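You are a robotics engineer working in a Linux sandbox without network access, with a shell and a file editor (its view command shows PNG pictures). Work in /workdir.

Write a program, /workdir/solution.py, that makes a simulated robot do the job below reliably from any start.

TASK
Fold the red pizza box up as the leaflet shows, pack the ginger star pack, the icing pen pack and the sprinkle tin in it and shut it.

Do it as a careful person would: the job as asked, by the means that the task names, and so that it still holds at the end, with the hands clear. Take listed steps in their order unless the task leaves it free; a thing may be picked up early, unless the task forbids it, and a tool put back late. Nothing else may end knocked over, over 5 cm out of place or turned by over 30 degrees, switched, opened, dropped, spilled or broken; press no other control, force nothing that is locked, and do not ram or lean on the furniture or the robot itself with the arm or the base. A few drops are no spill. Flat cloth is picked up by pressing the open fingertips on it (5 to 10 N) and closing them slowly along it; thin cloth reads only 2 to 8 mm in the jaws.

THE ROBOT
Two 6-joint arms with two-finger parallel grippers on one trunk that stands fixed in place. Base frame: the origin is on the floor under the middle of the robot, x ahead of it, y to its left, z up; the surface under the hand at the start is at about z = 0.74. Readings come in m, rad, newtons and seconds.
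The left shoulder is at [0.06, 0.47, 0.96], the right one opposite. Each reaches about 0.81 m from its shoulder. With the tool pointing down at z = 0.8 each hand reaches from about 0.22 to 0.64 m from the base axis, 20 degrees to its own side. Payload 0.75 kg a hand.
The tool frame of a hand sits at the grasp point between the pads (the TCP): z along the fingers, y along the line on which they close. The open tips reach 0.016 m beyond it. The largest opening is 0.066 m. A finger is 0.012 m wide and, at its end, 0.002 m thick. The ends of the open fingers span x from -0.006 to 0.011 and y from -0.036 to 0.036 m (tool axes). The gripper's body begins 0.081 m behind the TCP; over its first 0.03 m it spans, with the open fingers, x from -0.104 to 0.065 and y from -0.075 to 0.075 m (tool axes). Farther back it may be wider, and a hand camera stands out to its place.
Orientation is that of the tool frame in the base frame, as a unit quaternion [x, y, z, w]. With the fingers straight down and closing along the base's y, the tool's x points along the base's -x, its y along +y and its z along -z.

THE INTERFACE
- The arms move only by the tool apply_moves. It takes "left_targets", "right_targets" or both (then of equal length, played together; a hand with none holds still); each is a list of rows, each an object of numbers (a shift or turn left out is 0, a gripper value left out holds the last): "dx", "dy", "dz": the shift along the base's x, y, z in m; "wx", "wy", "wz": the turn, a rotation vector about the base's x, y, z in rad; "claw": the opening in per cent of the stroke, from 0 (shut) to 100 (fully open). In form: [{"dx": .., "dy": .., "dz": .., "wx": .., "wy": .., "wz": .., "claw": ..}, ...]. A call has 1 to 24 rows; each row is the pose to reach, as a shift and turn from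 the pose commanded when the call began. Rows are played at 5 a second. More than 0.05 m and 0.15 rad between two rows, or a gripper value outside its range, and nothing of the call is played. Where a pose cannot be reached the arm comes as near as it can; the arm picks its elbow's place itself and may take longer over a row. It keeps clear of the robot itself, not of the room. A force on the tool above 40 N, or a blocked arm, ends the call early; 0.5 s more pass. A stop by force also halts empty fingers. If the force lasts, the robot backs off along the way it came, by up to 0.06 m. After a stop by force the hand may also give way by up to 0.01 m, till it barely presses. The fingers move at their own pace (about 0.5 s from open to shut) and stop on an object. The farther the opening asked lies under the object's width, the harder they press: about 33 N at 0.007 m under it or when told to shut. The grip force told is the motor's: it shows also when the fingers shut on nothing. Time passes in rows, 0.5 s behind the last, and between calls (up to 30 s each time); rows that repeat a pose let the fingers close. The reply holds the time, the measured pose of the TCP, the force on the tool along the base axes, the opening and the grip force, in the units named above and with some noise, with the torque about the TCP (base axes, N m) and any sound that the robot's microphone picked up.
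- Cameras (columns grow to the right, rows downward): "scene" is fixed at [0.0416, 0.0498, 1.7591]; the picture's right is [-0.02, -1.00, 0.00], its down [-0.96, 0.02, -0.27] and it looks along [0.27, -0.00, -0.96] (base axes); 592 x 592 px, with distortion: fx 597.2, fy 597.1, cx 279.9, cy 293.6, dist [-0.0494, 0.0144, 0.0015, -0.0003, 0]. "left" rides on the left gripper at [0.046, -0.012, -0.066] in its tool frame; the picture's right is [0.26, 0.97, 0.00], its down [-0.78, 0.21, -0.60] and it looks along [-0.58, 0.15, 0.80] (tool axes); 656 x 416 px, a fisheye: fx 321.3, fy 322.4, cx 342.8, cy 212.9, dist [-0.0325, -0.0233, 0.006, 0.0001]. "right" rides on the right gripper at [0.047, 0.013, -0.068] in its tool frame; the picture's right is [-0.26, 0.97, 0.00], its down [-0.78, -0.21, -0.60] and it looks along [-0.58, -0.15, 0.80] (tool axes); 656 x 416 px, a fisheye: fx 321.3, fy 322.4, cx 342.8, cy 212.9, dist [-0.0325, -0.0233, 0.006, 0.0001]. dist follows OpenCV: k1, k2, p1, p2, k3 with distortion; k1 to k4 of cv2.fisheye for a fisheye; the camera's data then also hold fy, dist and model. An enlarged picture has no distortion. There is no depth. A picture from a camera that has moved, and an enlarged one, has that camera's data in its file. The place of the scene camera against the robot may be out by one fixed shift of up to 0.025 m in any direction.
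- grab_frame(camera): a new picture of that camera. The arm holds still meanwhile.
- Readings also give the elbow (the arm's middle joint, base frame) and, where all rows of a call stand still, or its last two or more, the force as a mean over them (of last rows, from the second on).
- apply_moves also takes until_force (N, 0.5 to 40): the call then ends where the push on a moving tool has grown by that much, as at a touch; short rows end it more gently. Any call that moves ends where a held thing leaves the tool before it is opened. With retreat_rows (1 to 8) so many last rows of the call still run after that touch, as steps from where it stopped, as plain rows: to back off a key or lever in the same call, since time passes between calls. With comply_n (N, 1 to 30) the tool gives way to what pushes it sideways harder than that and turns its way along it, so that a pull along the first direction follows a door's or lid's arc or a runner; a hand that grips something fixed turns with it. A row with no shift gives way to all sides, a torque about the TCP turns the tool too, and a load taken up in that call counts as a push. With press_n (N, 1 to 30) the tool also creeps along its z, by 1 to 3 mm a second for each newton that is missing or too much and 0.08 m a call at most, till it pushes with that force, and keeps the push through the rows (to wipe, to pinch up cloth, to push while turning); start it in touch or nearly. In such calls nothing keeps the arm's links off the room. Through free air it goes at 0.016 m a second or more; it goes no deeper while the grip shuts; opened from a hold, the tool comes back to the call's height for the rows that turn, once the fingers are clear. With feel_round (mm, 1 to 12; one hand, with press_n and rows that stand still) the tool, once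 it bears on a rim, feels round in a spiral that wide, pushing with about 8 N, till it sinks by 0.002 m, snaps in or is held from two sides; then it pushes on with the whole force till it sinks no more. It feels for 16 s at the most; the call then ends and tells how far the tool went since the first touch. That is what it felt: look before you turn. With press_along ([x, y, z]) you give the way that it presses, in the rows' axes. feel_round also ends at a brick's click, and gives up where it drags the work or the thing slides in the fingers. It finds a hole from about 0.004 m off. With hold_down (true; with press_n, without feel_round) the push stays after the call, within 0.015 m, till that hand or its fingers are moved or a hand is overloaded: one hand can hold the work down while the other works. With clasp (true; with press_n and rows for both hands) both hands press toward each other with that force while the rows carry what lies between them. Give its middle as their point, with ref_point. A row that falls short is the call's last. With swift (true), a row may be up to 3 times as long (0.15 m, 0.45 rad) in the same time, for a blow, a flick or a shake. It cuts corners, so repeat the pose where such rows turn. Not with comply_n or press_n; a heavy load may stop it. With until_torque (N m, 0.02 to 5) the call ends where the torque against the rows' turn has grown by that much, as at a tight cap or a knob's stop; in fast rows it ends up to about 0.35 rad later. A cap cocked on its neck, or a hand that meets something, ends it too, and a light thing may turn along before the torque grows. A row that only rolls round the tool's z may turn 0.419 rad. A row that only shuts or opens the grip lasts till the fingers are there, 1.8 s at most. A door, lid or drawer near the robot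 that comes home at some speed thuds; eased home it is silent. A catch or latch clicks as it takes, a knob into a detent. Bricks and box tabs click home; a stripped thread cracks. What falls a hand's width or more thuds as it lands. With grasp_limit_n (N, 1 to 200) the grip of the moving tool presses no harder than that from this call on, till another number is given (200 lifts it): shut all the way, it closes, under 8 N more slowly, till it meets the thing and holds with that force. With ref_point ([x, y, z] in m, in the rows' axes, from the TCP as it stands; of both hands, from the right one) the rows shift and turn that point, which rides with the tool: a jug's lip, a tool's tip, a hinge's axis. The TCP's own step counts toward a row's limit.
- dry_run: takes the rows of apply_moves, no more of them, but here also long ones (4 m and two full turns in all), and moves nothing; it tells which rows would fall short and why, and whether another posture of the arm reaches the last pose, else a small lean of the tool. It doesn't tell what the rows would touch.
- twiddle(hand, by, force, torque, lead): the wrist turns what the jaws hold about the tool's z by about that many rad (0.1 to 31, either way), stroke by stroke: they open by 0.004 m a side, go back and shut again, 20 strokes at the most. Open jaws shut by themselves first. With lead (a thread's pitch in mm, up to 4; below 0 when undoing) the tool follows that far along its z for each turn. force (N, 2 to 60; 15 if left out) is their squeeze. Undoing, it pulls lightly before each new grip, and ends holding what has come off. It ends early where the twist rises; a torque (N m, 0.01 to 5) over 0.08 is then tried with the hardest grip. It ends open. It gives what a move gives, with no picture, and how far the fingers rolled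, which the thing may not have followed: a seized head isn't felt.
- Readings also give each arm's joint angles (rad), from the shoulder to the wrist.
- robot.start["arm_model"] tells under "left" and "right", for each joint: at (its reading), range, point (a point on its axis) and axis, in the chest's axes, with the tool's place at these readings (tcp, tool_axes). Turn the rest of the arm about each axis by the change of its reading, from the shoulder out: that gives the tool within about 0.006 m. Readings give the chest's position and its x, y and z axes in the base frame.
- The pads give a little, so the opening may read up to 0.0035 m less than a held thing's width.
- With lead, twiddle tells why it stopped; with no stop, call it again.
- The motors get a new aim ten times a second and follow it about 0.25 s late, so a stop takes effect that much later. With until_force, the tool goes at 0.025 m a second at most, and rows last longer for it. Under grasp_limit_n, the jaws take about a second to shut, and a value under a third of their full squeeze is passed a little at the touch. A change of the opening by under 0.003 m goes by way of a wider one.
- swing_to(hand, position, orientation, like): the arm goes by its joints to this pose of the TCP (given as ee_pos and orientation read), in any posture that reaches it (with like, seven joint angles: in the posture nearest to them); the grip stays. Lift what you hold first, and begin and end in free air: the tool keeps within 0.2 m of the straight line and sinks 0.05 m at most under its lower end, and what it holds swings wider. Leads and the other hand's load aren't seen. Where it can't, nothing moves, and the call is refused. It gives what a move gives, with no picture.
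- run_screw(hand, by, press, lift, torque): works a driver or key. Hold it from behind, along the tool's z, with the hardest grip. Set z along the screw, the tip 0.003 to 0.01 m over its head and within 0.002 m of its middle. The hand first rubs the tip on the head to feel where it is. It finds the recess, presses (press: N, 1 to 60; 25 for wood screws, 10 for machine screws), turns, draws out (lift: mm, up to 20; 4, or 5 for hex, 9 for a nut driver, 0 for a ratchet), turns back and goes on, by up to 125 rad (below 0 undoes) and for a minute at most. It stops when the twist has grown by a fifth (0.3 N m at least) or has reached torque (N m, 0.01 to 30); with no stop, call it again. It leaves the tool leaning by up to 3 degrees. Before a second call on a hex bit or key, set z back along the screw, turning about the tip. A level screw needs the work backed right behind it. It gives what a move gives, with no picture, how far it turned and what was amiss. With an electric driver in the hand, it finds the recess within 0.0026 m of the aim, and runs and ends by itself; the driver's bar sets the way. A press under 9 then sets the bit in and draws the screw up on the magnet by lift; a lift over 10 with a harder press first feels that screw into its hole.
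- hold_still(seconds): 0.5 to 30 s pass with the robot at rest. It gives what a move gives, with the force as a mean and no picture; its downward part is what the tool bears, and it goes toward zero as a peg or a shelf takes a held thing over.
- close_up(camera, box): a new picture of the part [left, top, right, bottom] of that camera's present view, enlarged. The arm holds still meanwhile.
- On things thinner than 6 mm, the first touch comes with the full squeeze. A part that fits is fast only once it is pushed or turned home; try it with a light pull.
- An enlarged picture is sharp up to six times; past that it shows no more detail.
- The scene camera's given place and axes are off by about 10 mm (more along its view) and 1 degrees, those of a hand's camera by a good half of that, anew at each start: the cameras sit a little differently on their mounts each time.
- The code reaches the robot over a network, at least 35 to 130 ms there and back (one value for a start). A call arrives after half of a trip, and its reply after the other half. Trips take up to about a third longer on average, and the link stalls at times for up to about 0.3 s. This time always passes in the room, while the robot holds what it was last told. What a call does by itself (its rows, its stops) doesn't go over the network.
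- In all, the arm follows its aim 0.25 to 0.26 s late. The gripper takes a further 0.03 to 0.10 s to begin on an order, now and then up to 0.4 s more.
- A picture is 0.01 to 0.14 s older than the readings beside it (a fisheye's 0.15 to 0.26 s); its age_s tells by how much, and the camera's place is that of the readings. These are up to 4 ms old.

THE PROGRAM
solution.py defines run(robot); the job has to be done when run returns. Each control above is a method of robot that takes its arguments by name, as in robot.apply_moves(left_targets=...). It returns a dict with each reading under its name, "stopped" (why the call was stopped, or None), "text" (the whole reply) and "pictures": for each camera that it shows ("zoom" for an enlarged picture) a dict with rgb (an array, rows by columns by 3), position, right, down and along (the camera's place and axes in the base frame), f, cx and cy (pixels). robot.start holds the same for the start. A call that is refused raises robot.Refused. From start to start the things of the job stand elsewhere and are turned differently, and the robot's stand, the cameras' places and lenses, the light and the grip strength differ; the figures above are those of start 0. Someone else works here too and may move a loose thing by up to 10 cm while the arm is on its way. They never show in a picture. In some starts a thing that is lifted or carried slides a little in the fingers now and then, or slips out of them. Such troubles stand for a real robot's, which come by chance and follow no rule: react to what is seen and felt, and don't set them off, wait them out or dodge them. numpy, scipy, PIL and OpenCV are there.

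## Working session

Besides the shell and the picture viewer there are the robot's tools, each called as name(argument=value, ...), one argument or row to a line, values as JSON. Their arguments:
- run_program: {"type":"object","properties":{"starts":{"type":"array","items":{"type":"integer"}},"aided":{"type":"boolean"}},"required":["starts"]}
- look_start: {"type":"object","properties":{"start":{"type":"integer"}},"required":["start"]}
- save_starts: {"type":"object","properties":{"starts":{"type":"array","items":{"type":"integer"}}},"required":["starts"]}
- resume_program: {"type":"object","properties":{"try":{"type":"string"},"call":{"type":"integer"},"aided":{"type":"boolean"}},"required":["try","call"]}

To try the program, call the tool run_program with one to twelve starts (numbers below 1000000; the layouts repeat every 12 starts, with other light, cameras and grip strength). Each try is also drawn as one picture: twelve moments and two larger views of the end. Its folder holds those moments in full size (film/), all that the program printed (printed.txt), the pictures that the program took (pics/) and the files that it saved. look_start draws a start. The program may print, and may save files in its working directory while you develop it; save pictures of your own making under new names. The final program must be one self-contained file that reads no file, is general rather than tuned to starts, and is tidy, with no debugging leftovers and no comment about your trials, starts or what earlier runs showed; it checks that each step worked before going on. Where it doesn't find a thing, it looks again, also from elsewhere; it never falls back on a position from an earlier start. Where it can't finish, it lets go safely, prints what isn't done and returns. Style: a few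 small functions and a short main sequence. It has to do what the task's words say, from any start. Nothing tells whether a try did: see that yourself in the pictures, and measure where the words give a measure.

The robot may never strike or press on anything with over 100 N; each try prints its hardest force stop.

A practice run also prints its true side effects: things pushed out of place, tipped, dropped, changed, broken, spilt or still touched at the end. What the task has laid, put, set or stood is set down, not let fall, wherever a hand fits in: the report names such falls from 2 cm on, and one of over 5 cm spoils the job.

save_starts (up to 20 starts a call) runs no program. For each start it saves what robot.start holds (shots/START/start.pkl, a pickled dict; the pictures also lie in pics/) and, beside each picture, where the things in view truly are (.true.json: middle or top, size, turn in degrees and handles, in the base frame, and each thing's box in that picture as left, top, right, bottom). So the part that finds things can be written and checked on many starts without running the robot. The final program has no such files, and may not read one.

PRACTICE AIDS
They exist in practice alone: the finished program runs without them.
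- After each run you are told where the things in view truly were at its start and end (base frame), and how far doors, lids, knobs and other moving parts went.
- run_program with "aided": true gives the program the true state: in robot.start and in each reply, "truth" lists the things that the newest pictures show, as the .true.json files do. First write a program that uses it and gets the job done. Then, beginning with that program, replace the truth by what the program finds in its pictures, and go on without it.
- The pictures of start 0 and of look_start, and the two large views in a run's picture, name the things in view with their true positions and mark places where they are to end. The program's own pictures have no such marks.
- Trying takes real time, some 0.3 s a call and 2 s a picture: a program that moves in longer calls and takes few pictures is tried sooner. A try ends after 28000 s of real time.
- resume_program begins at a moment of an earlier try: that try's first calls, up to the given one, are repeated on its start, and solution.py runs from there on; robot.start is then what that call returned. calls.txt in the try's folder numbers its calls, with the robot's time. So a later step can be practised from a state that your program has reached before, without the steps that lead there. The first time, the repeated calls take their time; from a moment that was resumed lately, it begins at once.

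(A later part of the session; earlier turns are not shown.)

```bash
cd /workdir; for s in 9 10 5; do echo "=== $s"; cat runs/044_start$s/log.txt | sed 's/(the readings are from.*//' | cut -c1-190; done
```

```text
=== 9
began 00:47:06
dragged | 392 -137 4.9   
 c1 b6 w58 G3, c1 b7 w58 G12, l16 b1 w48 G0, => side- t=34/26 r+1 c=0.9 | 408 -136 5.1  side-=16 
 c16 b10 w59 G5, l59 b4 w51 G0, => side- t=55/40 r+1 c=0.8 | 428 -136 5.9  side-=28 
dragged | 389 -152 7.9   
 c28 b10 w53 G2, c32 b10 w51 G5, l87 b10 w41 G0, => side- t=87/64 r+1 c=0.9 | 404 -149 8.6  side-=42 
 152136 b24 w16 G6, d137 b25 w16 G4, => side- t=119/88 r+1 c=0.9 | 417 -147 8.7  side-=81 
carried | 390 -150 0.1   
 165143 b39 w23 G10, d143 b40 w23 G3, => side- t=158/116 r+1 c=1.0 | 397 -148 -0.1  ear--=-8 side-=85 ear-+=-8 
 c0 b6 w59 G4, c0 b5 w58 G9, l4 b4 w52 G0, => side+ t=188/135 r+1 c=0.8 | 396 -146 -0.8  side+=4 
 c4 b4 w59 G5, l4 b3 w54 G0, => side+ t=208/149 r+1 c=0.8 | 392 -144 -0.8  side+=4 
 c4 b6 w59 G2, c4 b4 w57 G6, l52 b4 w54 G0, => side+ t=229/165 r+1 c=0.9 | 390 -141 -2.1  side+=23 
 c23 b8 w55 G2, c23 b6 w53 G8, l75 b5 w46 G0, => side+ t=251/180 r+1 c=0.9 | 391 -138 -2.6  side+=36 
 148130 b19 w16 G0, => side+ t=271/193 r+1 c=0.9 | 384 -138 -2.1  side+=70 
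 166141 b38 w24 G9, d144 b39 w23 G2, => side+ t=303/214 r+1 c=0.9 | 378 -139 -1.8  ear+-=-10 side+=86 ear++=-10 
carried | 409 -151 -0.1   
carried | 404 -120 0.4   
 [stroke right 1.2] [hold 0.9]  begun | 404 -120 0.4  side-=106 | r -75 24 46 / 24 46 e[ 3 -1 -1] G26 F[-5 -5  1]
  insist 9 | 405 -120 0.4  ear--=-29 side-=149 ear-+=-28 | r -44 22 28 / 22 28 e[ 2 -3  1] G26 F[-11  -7  14]
  swept | 405 -120 0.4   | r -44 22 28 / 22 28 e[ 2 -3  1] G26 F[-11  -7  14]
side t=372/257 | 404 -118 0.9  ear--=-12 side-=88 ear-+=-12 
carried | 396 -40 0.1   
 [stroke right 1.1] [hold 1.2]  begun | 396 -40 0.1  ear+-=108 side+=82 | r 42 -76 23 / -76 23 e[ 0 -2 -2] G0 F[-5 -5  2]
  swept | 396 -40 0.1  ear+-=166 side+=88 | r 71 -48 22 / -48 22 e[ 2 -4  0] G1 F[-7 -6  2]
ear t=444/302 | 395 -39 0.1  ear+-=90 side+=83 
 [stroke right 1.0] [hold 1.2]  begun | 395 -38 0.1  ear--=111 side-=89 | r -37 -80 23 / -80 23 e[ 2 -2  0] G0 F[-5 -6  2]
  swept | 395 -38 0.1  ear--=164 side-=92 | r -67 -46 21 / -46 21 e[ 1 -2 -1] G1 F[-2 -6  2]
ear t=488/330 | 393 -35 0.4  ear--=88 side-=83 
 [stroke left 0.9] [hold 1.2]  begun | 393 -35 0.4  ear++=113 | l 43 72 24 / 72 24 e[-1  2 -1] G0 F[-4  5  2]
  swept | 393 -35 0.4  side+=88 ear++=167 | l 72 45 22 / 45 22 e[2 1 0] G1 F[-2  3  2]
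ear t=535/366 | 392 -36 0.4  side+=83 ear++=91 
 [stroke left 1.1] [hold 1.2]  begun | 392 -36 0.4  ear-+=111 | l -39 74 26 / 74 26 e[3 1 1] G0 F[-4  6  1]
  swept | 393 -37 0.4  side-=91 ear-+=167 | l -69 44 24 / 44 24 e[1 0 1] G0 F[-3  6  2]
ear t=580/399 | 393 -37 0.4  side-=83 ear-+=89 
 [front 0.9]  tilted | 391 -36 1.1 10 side-=80 | r -79 -0 67 / -0 67 e[ 0  0 -3] G33 F[ 0  0 -4]
  under | 391 -35 1.1 10  | l 5 180 7 / 134 53 e[1 1 0] G0 F[ 1 -1  3]
  propped | 393 -35 1.1 2 side-=88 inner=2 top=2 front=3 | r -57 -1 82 / -1 82 e[-1  0 -2] G0 F[ 1  0 -3]
 [hold 0.6]  front | 393 -35 0.9  inner=7 top=8 front=42 | l 3 148 68 / 101 115 e[ 2  3 -2] G0 F[-1  2 -4]
  front | 393 -35 0.9  top=7 front=90 | l 5 78 94 / 32 140 e[4 2 1] G0 F[-5  6  2]
  front | 393 -35 0.9  inner=12 ear-+=98 top=48 ear++=96 | l 4 54 76 / 8 122 e[ 4  2 -1] G0 F[-3  8  4]
  front | 393 -35 0.9  inner=11 ear-+=91 top=51 | l -3 47 78 / 47 78 e[-3 -5  1] G23 F[ 0 -1  4]
  front | 393 -35 0.9   | l -1 50 76 / 50 76 e[-1 -1 -1] G23 F[-4  8  2]
  front | 393 -35 0.9  top=57 front=88 ear++=93 | l -4 45 78 / 103 66 e[-4 -7  1] G0 F[ 5 -6  1]
  front | 393 -35 0.9  inner=9 top=55 ear++=94 | l -4 49 76 / 92 36 e[-4 -3  0] G1 F[ 0 -1  4]
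  front | 393 -35 0.9  front=90 | l -3 51 74 / 87 41 e[-3  0 -3] G1 F[-2  3  0]
  front | 393 -35 0.9  ear-+=94 top=71 side+=86 ear++=98 | l -1 51 62 / 88 40 e[-2  3 -5] G0 F[-4  6  6]
  front | 393 -35 0.9  inner=12 top=87 side+=89 ear++=94 | l -1 48 51 / 87 40 e[-1  2 -5] G1 F[-5  6  4]
  front | 393 -35 0.9  inner=19 top=93 | l 0 49 43 / 87 41 e[ 0  2 -3] G1 F[-5  9  5]
  front | 393 -35 0.9  side-=90 inner=26 top=95 | l 1 52 38 / 87 39 e[0 2 0] G3 F[-7 12 10]
  front | 393 -35 0.9  inner=39 top=98 side+=90 | l 2 59 33 / 87 33 e[1 3 2] G6 F[-1  3  6]
  front | 393 -35 0.9  inner=50 ear-+=92 ear++=92 | l 3 89 32 / 63 32 e[0 0 0] G1 F[0 0 1]
  front | 393 -35 0.9  inner=60 | l 3 69 32 / 87 32 e[2 1 8] G14 F[2 2 8]
  front | 394 -35 0.7  inner=64 ear-+=90 top=96 ear++=90 | l 2 71 32 / 87 32 e[ 3 -2  9] G32 F[ 3 -2 -2]
  front | 394 -35 0.9   | l 3 71 32 / 87 32 e[ 3 -2  9] G33 F[ 3 -2 -3]
  front | 394 -35 0.9  inner=68 top=94 front=89 | l 2 72 32 / 87 32 e[ 3 -1  9] G33 F[ 2 -1  8]
  opened | 394 -35 0.9  inner=54 top=89 | l 2 89 34 / 63 35 e[ 3 -5 12] G2 F[ 2 -3  0]
front t=676/468 | 392 -37 0.9  ear--=88 side-=88 back=0 inner=35 wing-=0 ear-+=89 lid=-0 top=56 front=52 ear+-=89 side+=86 wing+=0 ear++=89 flap=0 
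=== 10
began 00:47:06
dragged | 392 -152 5.5   
 c0 b5 w60 G4, c0 b4 w57 G4, c0 b3 w56 G12, l46 b3 w53 G4, => side- t=40/30 r+1 c=1.0 | 402 -150 6.7  side-=18 
 c18 b10 w58 G5, l69 b9 w52 G0, => side- t=57/42 r+1 c=0.9 | 414 -147 7.4  side-=32 
 146127 b16 w13 G0, => side- t=74/55 r+1 c=0.8 | 425 -145 7.7  side-=67 
dragged | 388 -150 9.5   
 167131 b36 w27 G2, d135 b33 w23 G0, => side- t=126/93 r+1 c=0.8 | 409 -145 7.9  side-=79 
carried | 391 -149 0.5   
 165143 b41 w24 G8, d145 b41 w24 G3, => side- t=177/131 r+1 c=1.0 | 397 -148 0.7  side-=86 ear-+=-9 ear--=-9 
 c0 b5 w61 G3, c0 b5 w58 G5, c0 b4 w57 G10, l11 b5 w49 G0, => side+ t=211/154 r+1 c=0.8 | 399 -145 -0.3  side+=11 
 c11 b5 w57 G2, c11 b4 w56 G7, l19 b5 w48 G0, => side+ t=232/169 r+1 c=0.8 | 397 -143 -1.5  side+=19 
 c19 b8 w57 G6, l72 b9 w50 G0, => side+ t=252/183 r+1 c=0.8 | 399 -140 -2.1  side+=34 
 148128 b18 w14 G0, => side+ t=269/195 r+1 c=0.8 | 391 -140 -2.1  side+=67 
 167142 b40 w24 G4, d142 b36 w23 G0, => side+ t=313/224 r+1 c=0.9 | 384 -138 -1.5  side+=86 ear++=-8 ear+-=-8 
carried | 408 -151 -0.5   
carried | 403 -121 -0.1   
carried | 397 -41 -0.3   
 [stroke right 1.1] [hold 1.1]  begun | 397 -41 -0.3  side+=83 ear+-=112 | r 42 -74 27 / -74 27 e[ 1 -1  3] G0 F[-5 -6  1]
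  swept | 397 -41 -0.3  side+=85 ear+-=166 | r 71 -46 26 / -46 26 e[ 2 -2  3] G0 F[-6 -6  1]
ear t=410/287 | 395 -39 -0.3  side+=81 ear+-=89 
 [stroke right 0.8] [hold 0.8]  begun | 395 -39 -0.1  side-=90 ear--=116 | r -37 -76 24 / -76 25 e[4 0 1] G0 F[-4 -6  2]
  swept | 395 -39 -0.1  side-=93 ear--=166 | r -67 -44 22 / -44 22 e[1 0 0] G1 F[-4 -6  2]
ear t=459/318 | 393 -36 0.5  side-=81 ear--=88 
 [stroke left 0.8] [hold 1.1]  begun | 393 -37 0.5  ear++=110 | l 42 74 22 / 74 23 e[-1  3 -3] G0 F[-6  6  3]
  swept | 393 -37 0.5  side+=86 ear++=166 | l 71 47 22 / 47 22 e[ 2  2 -1] G1 F[-7  8  2]
ear t=507/353 | 392 -38 0.5  side+=82 ear++=88 
 [stroke left 1.2] [hold 1.2]  begun | 392 -38 0.5  side-=84 ear-+=106 | l -39 76 24 / 77 24 e[ 3  3 -1] G0 F[-5  7  1]
  swept | 393 -38 -0.1  side-=92 ear-+=169 | l -72 43 22 / 43 22 e[ 0  0 -1] G1 F[-3  5  3]
ear t=550/386 | 392 -39 -0.1  side-=82 ear-+=90 
 [front 0.8]  tilted | 390 -40 -0.7 10 side-=80 | r -80 -1 67 / -1 67 e[-1 -1 -3] G24 F[ 0  0 -4]
  under | 390 -40 -1.1 10  | l -2 183 7 / 136 53 e[-1  0  0] G0 F[ 1 -1  2]
  propped | 392 -39 -1.3 1 side-=87 front=3 | r -57 -0 80 / -1 80 e[-1  1 -4] G0 F[-1  0 -4]
 [hold 0.6]  front | 392 -39 -1.3  front=38 top=8 inner=7 | l -3 152 66 / 105 113 e[ 0  5 -5] G0 F[-1  2 -4]
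  front | 392 -39 -1.3  front=87 | l 1 82 93 / 35 140 e[3 4 0] G0 F[-4  5  3]
  front | 392 -39 -1.3  front=91 ear-+=99 top=45 inner=12 ear++=96 | l -1 57 76 / 10 122 e[ 0  3 -1] G0 F[-5  8  6]
  front | 392 -39 -1.1  ear-+=92 top=50 | l -4 50 77 / 50 77 e[-4 -4  1] G19 F[ 2 -2  6]
  front | 392 -39 -1.1  ear-+=94 inner=10 | l -4 54 75 / 54 75 e[-3  0 -2] G19 F[-6  9  2]
  front | 392 -39 -1.1  ear-+=91 top=55 | l -5 47 77 / 105 65 e[-4 -7  0] G0 F[ 5 -8  2]
  front | 392 -39 -1.1  front=89 ear++=94 | l -5 50 76 / 95 36 e[-4 -3 -1] G2 F[ 1 -1  4]
  front | 392 -39 -1.1  ear-+=93 ear++=96 | l -5 52 74 / 87 43 e[-4 -1 -2] G0 F[-3  5  2]
  front | 392 -40 -1.1  top=69 side+=85 ear++=98 | l -5 50 63 / 88 41 e[-4  0 -4] G1 F[-4  4  4]
  front | 392 -40 -1.1  side-=89 ear-+=91 top=89 side+=89 inner=13 ear++=92 | l -4 49 51 / 89 40 e[-4  1 -5] G2 F[-5  5  4]
  front | 392 -40 -1.1  top=98 inner=16 ear+-=91 | l -4 49 42 / 87 41 e[-3  0 -4] G0 F[-6  8  5]
  front | 392 -40 -1.1  side-=90 inner=23 | l -4 51 39 / 87 39 e[-3 -1  0] G2 F[-7 11  7]
  front | 392 -40 -1.1  inner=37 | l -3 56 33 / 87 33 e[-2 -2  2] G4 F[ 2 -3  6]
  front | 392 -40 -1.1  inner=49 | l -2 88 31 / 62 31 e[0 0 0] G1 F[-2  0  3]
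  front | 392 -40 -1.3  inner=60 | l -2 68 31 / 86 31 e[ 0 -3  8] G10 F[ 5 -4  1]
  front | 393 -40 -1.3  top=96 inner=64 ear++=90 | l -2 70 32 / 86 31 e[ 0 -6  9] G24 F[ 6 -6  0]
  front | 393 -40 -1.3   | l -2 70 32 / 86 32 e[ 0 -6  9] G25 F[ 5 -6 -1]
  front | 393 -40 -1.3   | l -2 70 32 / 86 32 e[ 0 -5  9] G24 F[ 2 -6  6]
  opened | 393 -40 -1.3  top=94 inner=57 | l -3 91 32 / 65 32 e[ 0 -5 10] G1 F[ 2 -3 -3]
front t=644/453 | 390 -43 -1.3  side-=87 front=51 ear-+=89 back=0 ear--=88 top=56 side+=86 inner=35 ear++=88 ear+-=89 lid=-0 wing-=0 wing+=0 flap=0 
=== 5
began 00:47:06
dragged | 390 -145 -18.4   
 c0 b7 w61 G5, c0 b7 w60 G10, l16 b4 w49 G0, => side- t=39/29 r-1 c=1.1 | 404 -151 -17.7  side-=16 
 c16 b11 w60 G6, l70 b10 w52 G0, => side- t=59/43 r-1 c=1.0 | 415 -156 -17.4  side-=33 
 147121 b13 w13 G0, => side- t=77/56 r-1 c=1.0 | 427 -161 -17.7  side-=62 
dragged | 388 -149 -15.1   
 164140 b34 w21 G9, d138 b35 w23 G2, => side- t=148/106 r-1 c=0.9 | 401 -153 -16.1  side-=81 
carried | 392 -148 0.3   
 167139 b38 w24 G8, d134 b29 w22 G0, => side- t=223/157 r+1 c=1.1 | 417 -148 -3.5  side-=82 
 167142 b39 w23 G8, d122 b23 w22 G0, => side- t=274/193 r+1 c=0.9 | 443 -154 -7.7  side-=83 
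carried | 391 -152 -0.3   
 166135 b37 w26 G2, d138 b34 w23 G1, => side- t=337/236 r+1 c=1.0 | 410 -153 -2.5  side-=83 
 167136 b35 w24 G2, d133 b30 w22 G0, => side- t=387/273 r+1 c=1.0 | 431 -152 -4.3  side-=83 
carried | 392 -146 0.5   
 167136 b34 w22 G4, d134 b30 w22 G0, => side- t=452/316 r+1 c=1.0 | 414 -146 -1.5  side-=83 
 c0 b7 w61 G6, c0 b8 w60 G10, l9 b8 w51 G0, => side+ t=480/333 r+1 c=0.9 | 415 -143 -1.7  side+=9 
 c9 b9 w60 G7, l25 b2 w54 G0, => side+ t=500/348 r+1 c=0.9 | 404 -141 -3.5  side+=25 
 c25 b9 w54 G5, l79 b9 w46 G0, => side+ t=521/362 r+1 c=0.8 | 402 -140 -4.3  side+=38 
 148135 b21 w14 G0, => side+ t=538/374 r+1 c=0.9 | 396 -140 -3.5  side+=71 
 165142 b39 w24 G4, d140 b35 w22 G0, => side+ t=591/412 r+1 c=0.9 | 389 -139 -3.5  side+=82 ear+-=-6 ear++=-5 
 165135 b37 w26 G1, d127 b25 w20 G0, => side+ t=642/448 r+1 c=1.0 | 374 -136 -2.3  side+=82 
carried | 410 -150 -0.3   
 166142 b39 w21 G3, d130 b27 w20 G0, => side+ t=724/500 r+1 c=0.9 | 397 -148 -0.5  side+=83 
  STOP right stopped in row 22 (right hand): the force on the tool passed its limit at 40 N 
 167136 b35 w22 G2, => side+ t=741/512 r+1 c=0.9 | 367 -149 1.5  side-=82 side+=83 
carried | 409 -150 -0.3   
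 167123 b44 w37 G0, d136 b31 w22 G0, => side+ t=823/565 r+1 c=0.9 | 399 -147 0.0  side+=83 
carried | 406 -122 0.7   
 [stroke right 1.1] [hold 0.8]  begun | 406 -122 0.7  side+=110 | r 77 24 40 / 24 40 e[-2 -1 -6] G21 F[ 7  4 -2]
  insist 9 | 406 -122 0.5  side+=144 ear+-=-18 ear++=-18 | r 49 23 30 / 23 30 e[ 4 -2  3] G20 F[8 2 7]
  insist 15 | 406 -122 0.5  side+=147 ear+-=-22 ear++=-22 | r 47 23 29 / 23 29 e[ 2 -3  2] G21 F[12  3 11]
  insist 18 | 406 -122 0.5  side+=148 ear+-=-27 ear++=-27 | r 46 23 28 / 22 28 e[ 1 -3  1] G20 F[10  0 13]
  swept | 406 -122 0.5   | r 46 23 28 / 22 28 e[ 1 -3  1] G20 F[10  0 13]
side t=885/604 | 403 -120 0.9  side+=87 ear+-=-10 ear++=-10 
 [stroke right 1.2] [hold 0.9]  begun | 403 -120 0.9  side-=106 | r -75 23 47 / 23 47 e[ 4 -2  0] G20 F[-6 -5  1]
  insist 9 | 404 -119 1.5  side-=148 ear--=-26 ear-+=-26 | r -43 21 29 / 21 29 e[ 2 -4  2] G20 F[-11  -8  15]
  swept | 404 -119 1.5   | r -43 21 29 / 21 29 e[ 2 -4  2] G20 F[-11  -8  15]
side t=920/627 | 403 -118 1.7  side-=86 ear--=-10 ear-+=-10 
carried | 393 -39 0.3   
 [stroke right 1.1] [hold 1.2]  begun | 393 -39 0.5  ear+-=109 | r 42 -77 23 / -77 23 e[ 1 -3 -1] G0 F[-5 -6  1]
  swept | 393 -39 0.5  ear+-=165 | r 70 -46 23 / -46 23 e[ 2 -2  1] G0 F[-7 -6  2]
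ear t=991/672 | 392 -37 0.5  side+=83 ear+-=89 
 [stroke right 0.9] [hold 0.8]  begun | 392 -37 0.5  side-=89 ear--=114 | r -40 -78 24 / -78 24 e[ 0 -2  1] G0 F[-4 -5  1]
  swept | 392 -37 0.5  ear--=166 | r -68 -45 21 / -45 21 e[ 0 -1 -1] G0 F[-4 -6  1]
ear t=1042/708 | 391 -37 0.7  side-=81 ear--=88 
 [stroke left 0.9] [hold 1.1]  begun | 392 -36 0.7  ear++=114 | l 43 71 25 / 71 25 e[1 2 0] G0 F[-5  5  2]
  swept | 392 -36 0.7  side+=86 ear++=165 | l 70 43 23 / 43 22 e[3 1 0] G0 F[-4  3  2]
ear t=1089/743 | 392 -36 0.7  side+=83 ear++=91 
 [stroke left 1.2] [hold 1.2]  begun | 392 -36 0.7  side-=84 ear-+=111 | l -40 75 27 / 75 27 e[3 2 2] G0 F[-4  7  1]
  swept | 392 -37 0.3  side-=92 ear-+=169 | l -70 44 23 / 44 23 e[1 0 1] G1 F[-4  8  1]
ear t=1130/775 | 391 -38 0.3  side-=82 ear-+=90 
 [front 0.9]  tilted | 388 -39 0.5 10 side-=80 | r -79 1 67 / 1 67 e[-1  0 -3] G26 F[ 0  0 -4]
  under | 388 -39 0.5 10  | l 4 182 7 / 135 54 e[1 0 1] G0 F[ 1 -1  2]
  propped | 390 -37 0.5 2 side-=87 front=3 top=2 inner=2 | r -57 0 82 / 1 81 e[-1  1 -2] G0 F[ 0  0 -3]
 [hold 0.6]  front | 390 -37 0.5  front=41 top=8 inner=7 | l 4 148 68 / 102 114 e[ 2  3 -3] G0 F[-1  2 -4]
  front | 390 -37 0.5  front=90 inner=6 | l 4 79 93 / 32 139 e[3 1 0] G1 F[-4  8  2]
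  front | 390 -37 0.5  ear-+=100 top=50 inner=13 ear++=96 | l 4 54 74 / 7 121 e[ 2  1 -2] G0 F[-5  8  4]
  front | 390 -37 0.5  ear-+=91 top=53 inner=11 | l -2 48 78 / 48 78 e[-3 -5  1] G18 F[ 1 -2  6]
  front | 390 -37 0.5   | l -0 51 76 / 51 76 e[-2 -2  0] G18 F[-5  8  2]
  front | 390 -37 0.5  front=88 top=59 ear++=92 | l -3 46 77 / 104 65 e[-4 -7  0] G1 F[ 5 -7  2]
  front | 390 -37 0.5  inner=9 | l -4 49 76 / 93 35 e[-4 -4 -1] G1 F[ 0 -1  4]
  front | 390 -37 0.5  ear-+=92 front=90 top=57 side+=84 ear++=96 | l -2 52 74 / 86 42 e[-3 -1 -3] G1 F[-2  5  1]
  front | 390 -37 0.5  ear-+=95 top=72 inner=12 side+=86 ear++=98 | l -1 51 61 / 88 39 e[-2  2 -6] G1 F[-4  6  5]
  front | 390 -37 0.5  top=81 inner=18 side+=88 | l 0 48 52 / 87 41 e[-1  2 -4] G0 F[-4  7  6]
  front | 390 -37 0.5  side-=89 top=88 inner=28 ear++=94 | l 0 50 43 / 88 41 e[-1  2 -4] G0 F[-5  8  5]
  front | 390 -37 0.5  top=91 inner=31 | l 1 52 39 / 88 39 e[-1  1  1] G3 F[-7 12  8]
  front | 391 -37 0.3  ear-+=90 top=96 inner=44 ear++=90 | l 1 88 32 / 59 32 e[0 0 0] G1 F[-1  0  0]
  front | 391 -38 0.3   | l 2 62 33 / 88 33 e[2 0 7] G4 F[ 5 -7  0]
  front | 391 -38 0.3  inner=61 | l 3 70 34 / 87 33 e[ 3  0 10] G10 F[ 4 -4 -1]
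  front | 391 -38 0.3  inner=64 | l 3 72 34 / 88 34 e[ 3 -3 11] G26 F[ 6 -6  0]
  front | 391 -38 0.3   | l 3 72 34 / 88 34 e[ 3 -3 11] G26 F[ 5 -5 -1]
  front | 392 -38 0.3  front=89 | l 2 72 34 / 88 34 e[ 3 -3 11] G26 F[ 3 -6  6]
  opened | 392 -38 0.3  top=93 inner=55 | l 1 92 35 / 66 35 e[ 2 -3 12] G2 F[ 1 -5 -2]
front t=1225/843 | 389 -40 0.3  side-=87 ear--=88 ear-+=89 back=-0 wing-=0 front=52 top=56 lid=-0 inner=35 side+=87 ear+-=89 ear++=89 wing+=0 flap=0 
```

```bash
cd /workdir; ls; wc -l parts/* src/dbg.py src/y8.py
```

```text
last.sh
mk.sh
mont.py
parts
parts_v1
pics
runs
shots
solution.py
src
start0
tmp
Run 043: DWELL matters (8 s at 147 -> rest 85; quick 160 -> 86). Hard side press bends ears back -33 (then finger lands on them). New ear stroke OK 6/7 (jam = outer finger hits side end; more clearance). Tilt+prop scoop works, top breaks first; hand-over must open with small lean (outer finger dragged chain). Scoop hand hits items if box y>-.04. Lid push+tuck works; back wall stays up. carry only if side>=75.
   46 parts/a_head.py
  285 parts/b_arm.py
   97 parts/c_box.py
   97 parts/d_see.py
  109 parts/e_calibrate.py
  115 parts/f_fold.py
  250 parts/g_pair.py
   43 parts/h_place.py
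  132 src/dbg.py
   15 src/y8.py
 1189 total
```

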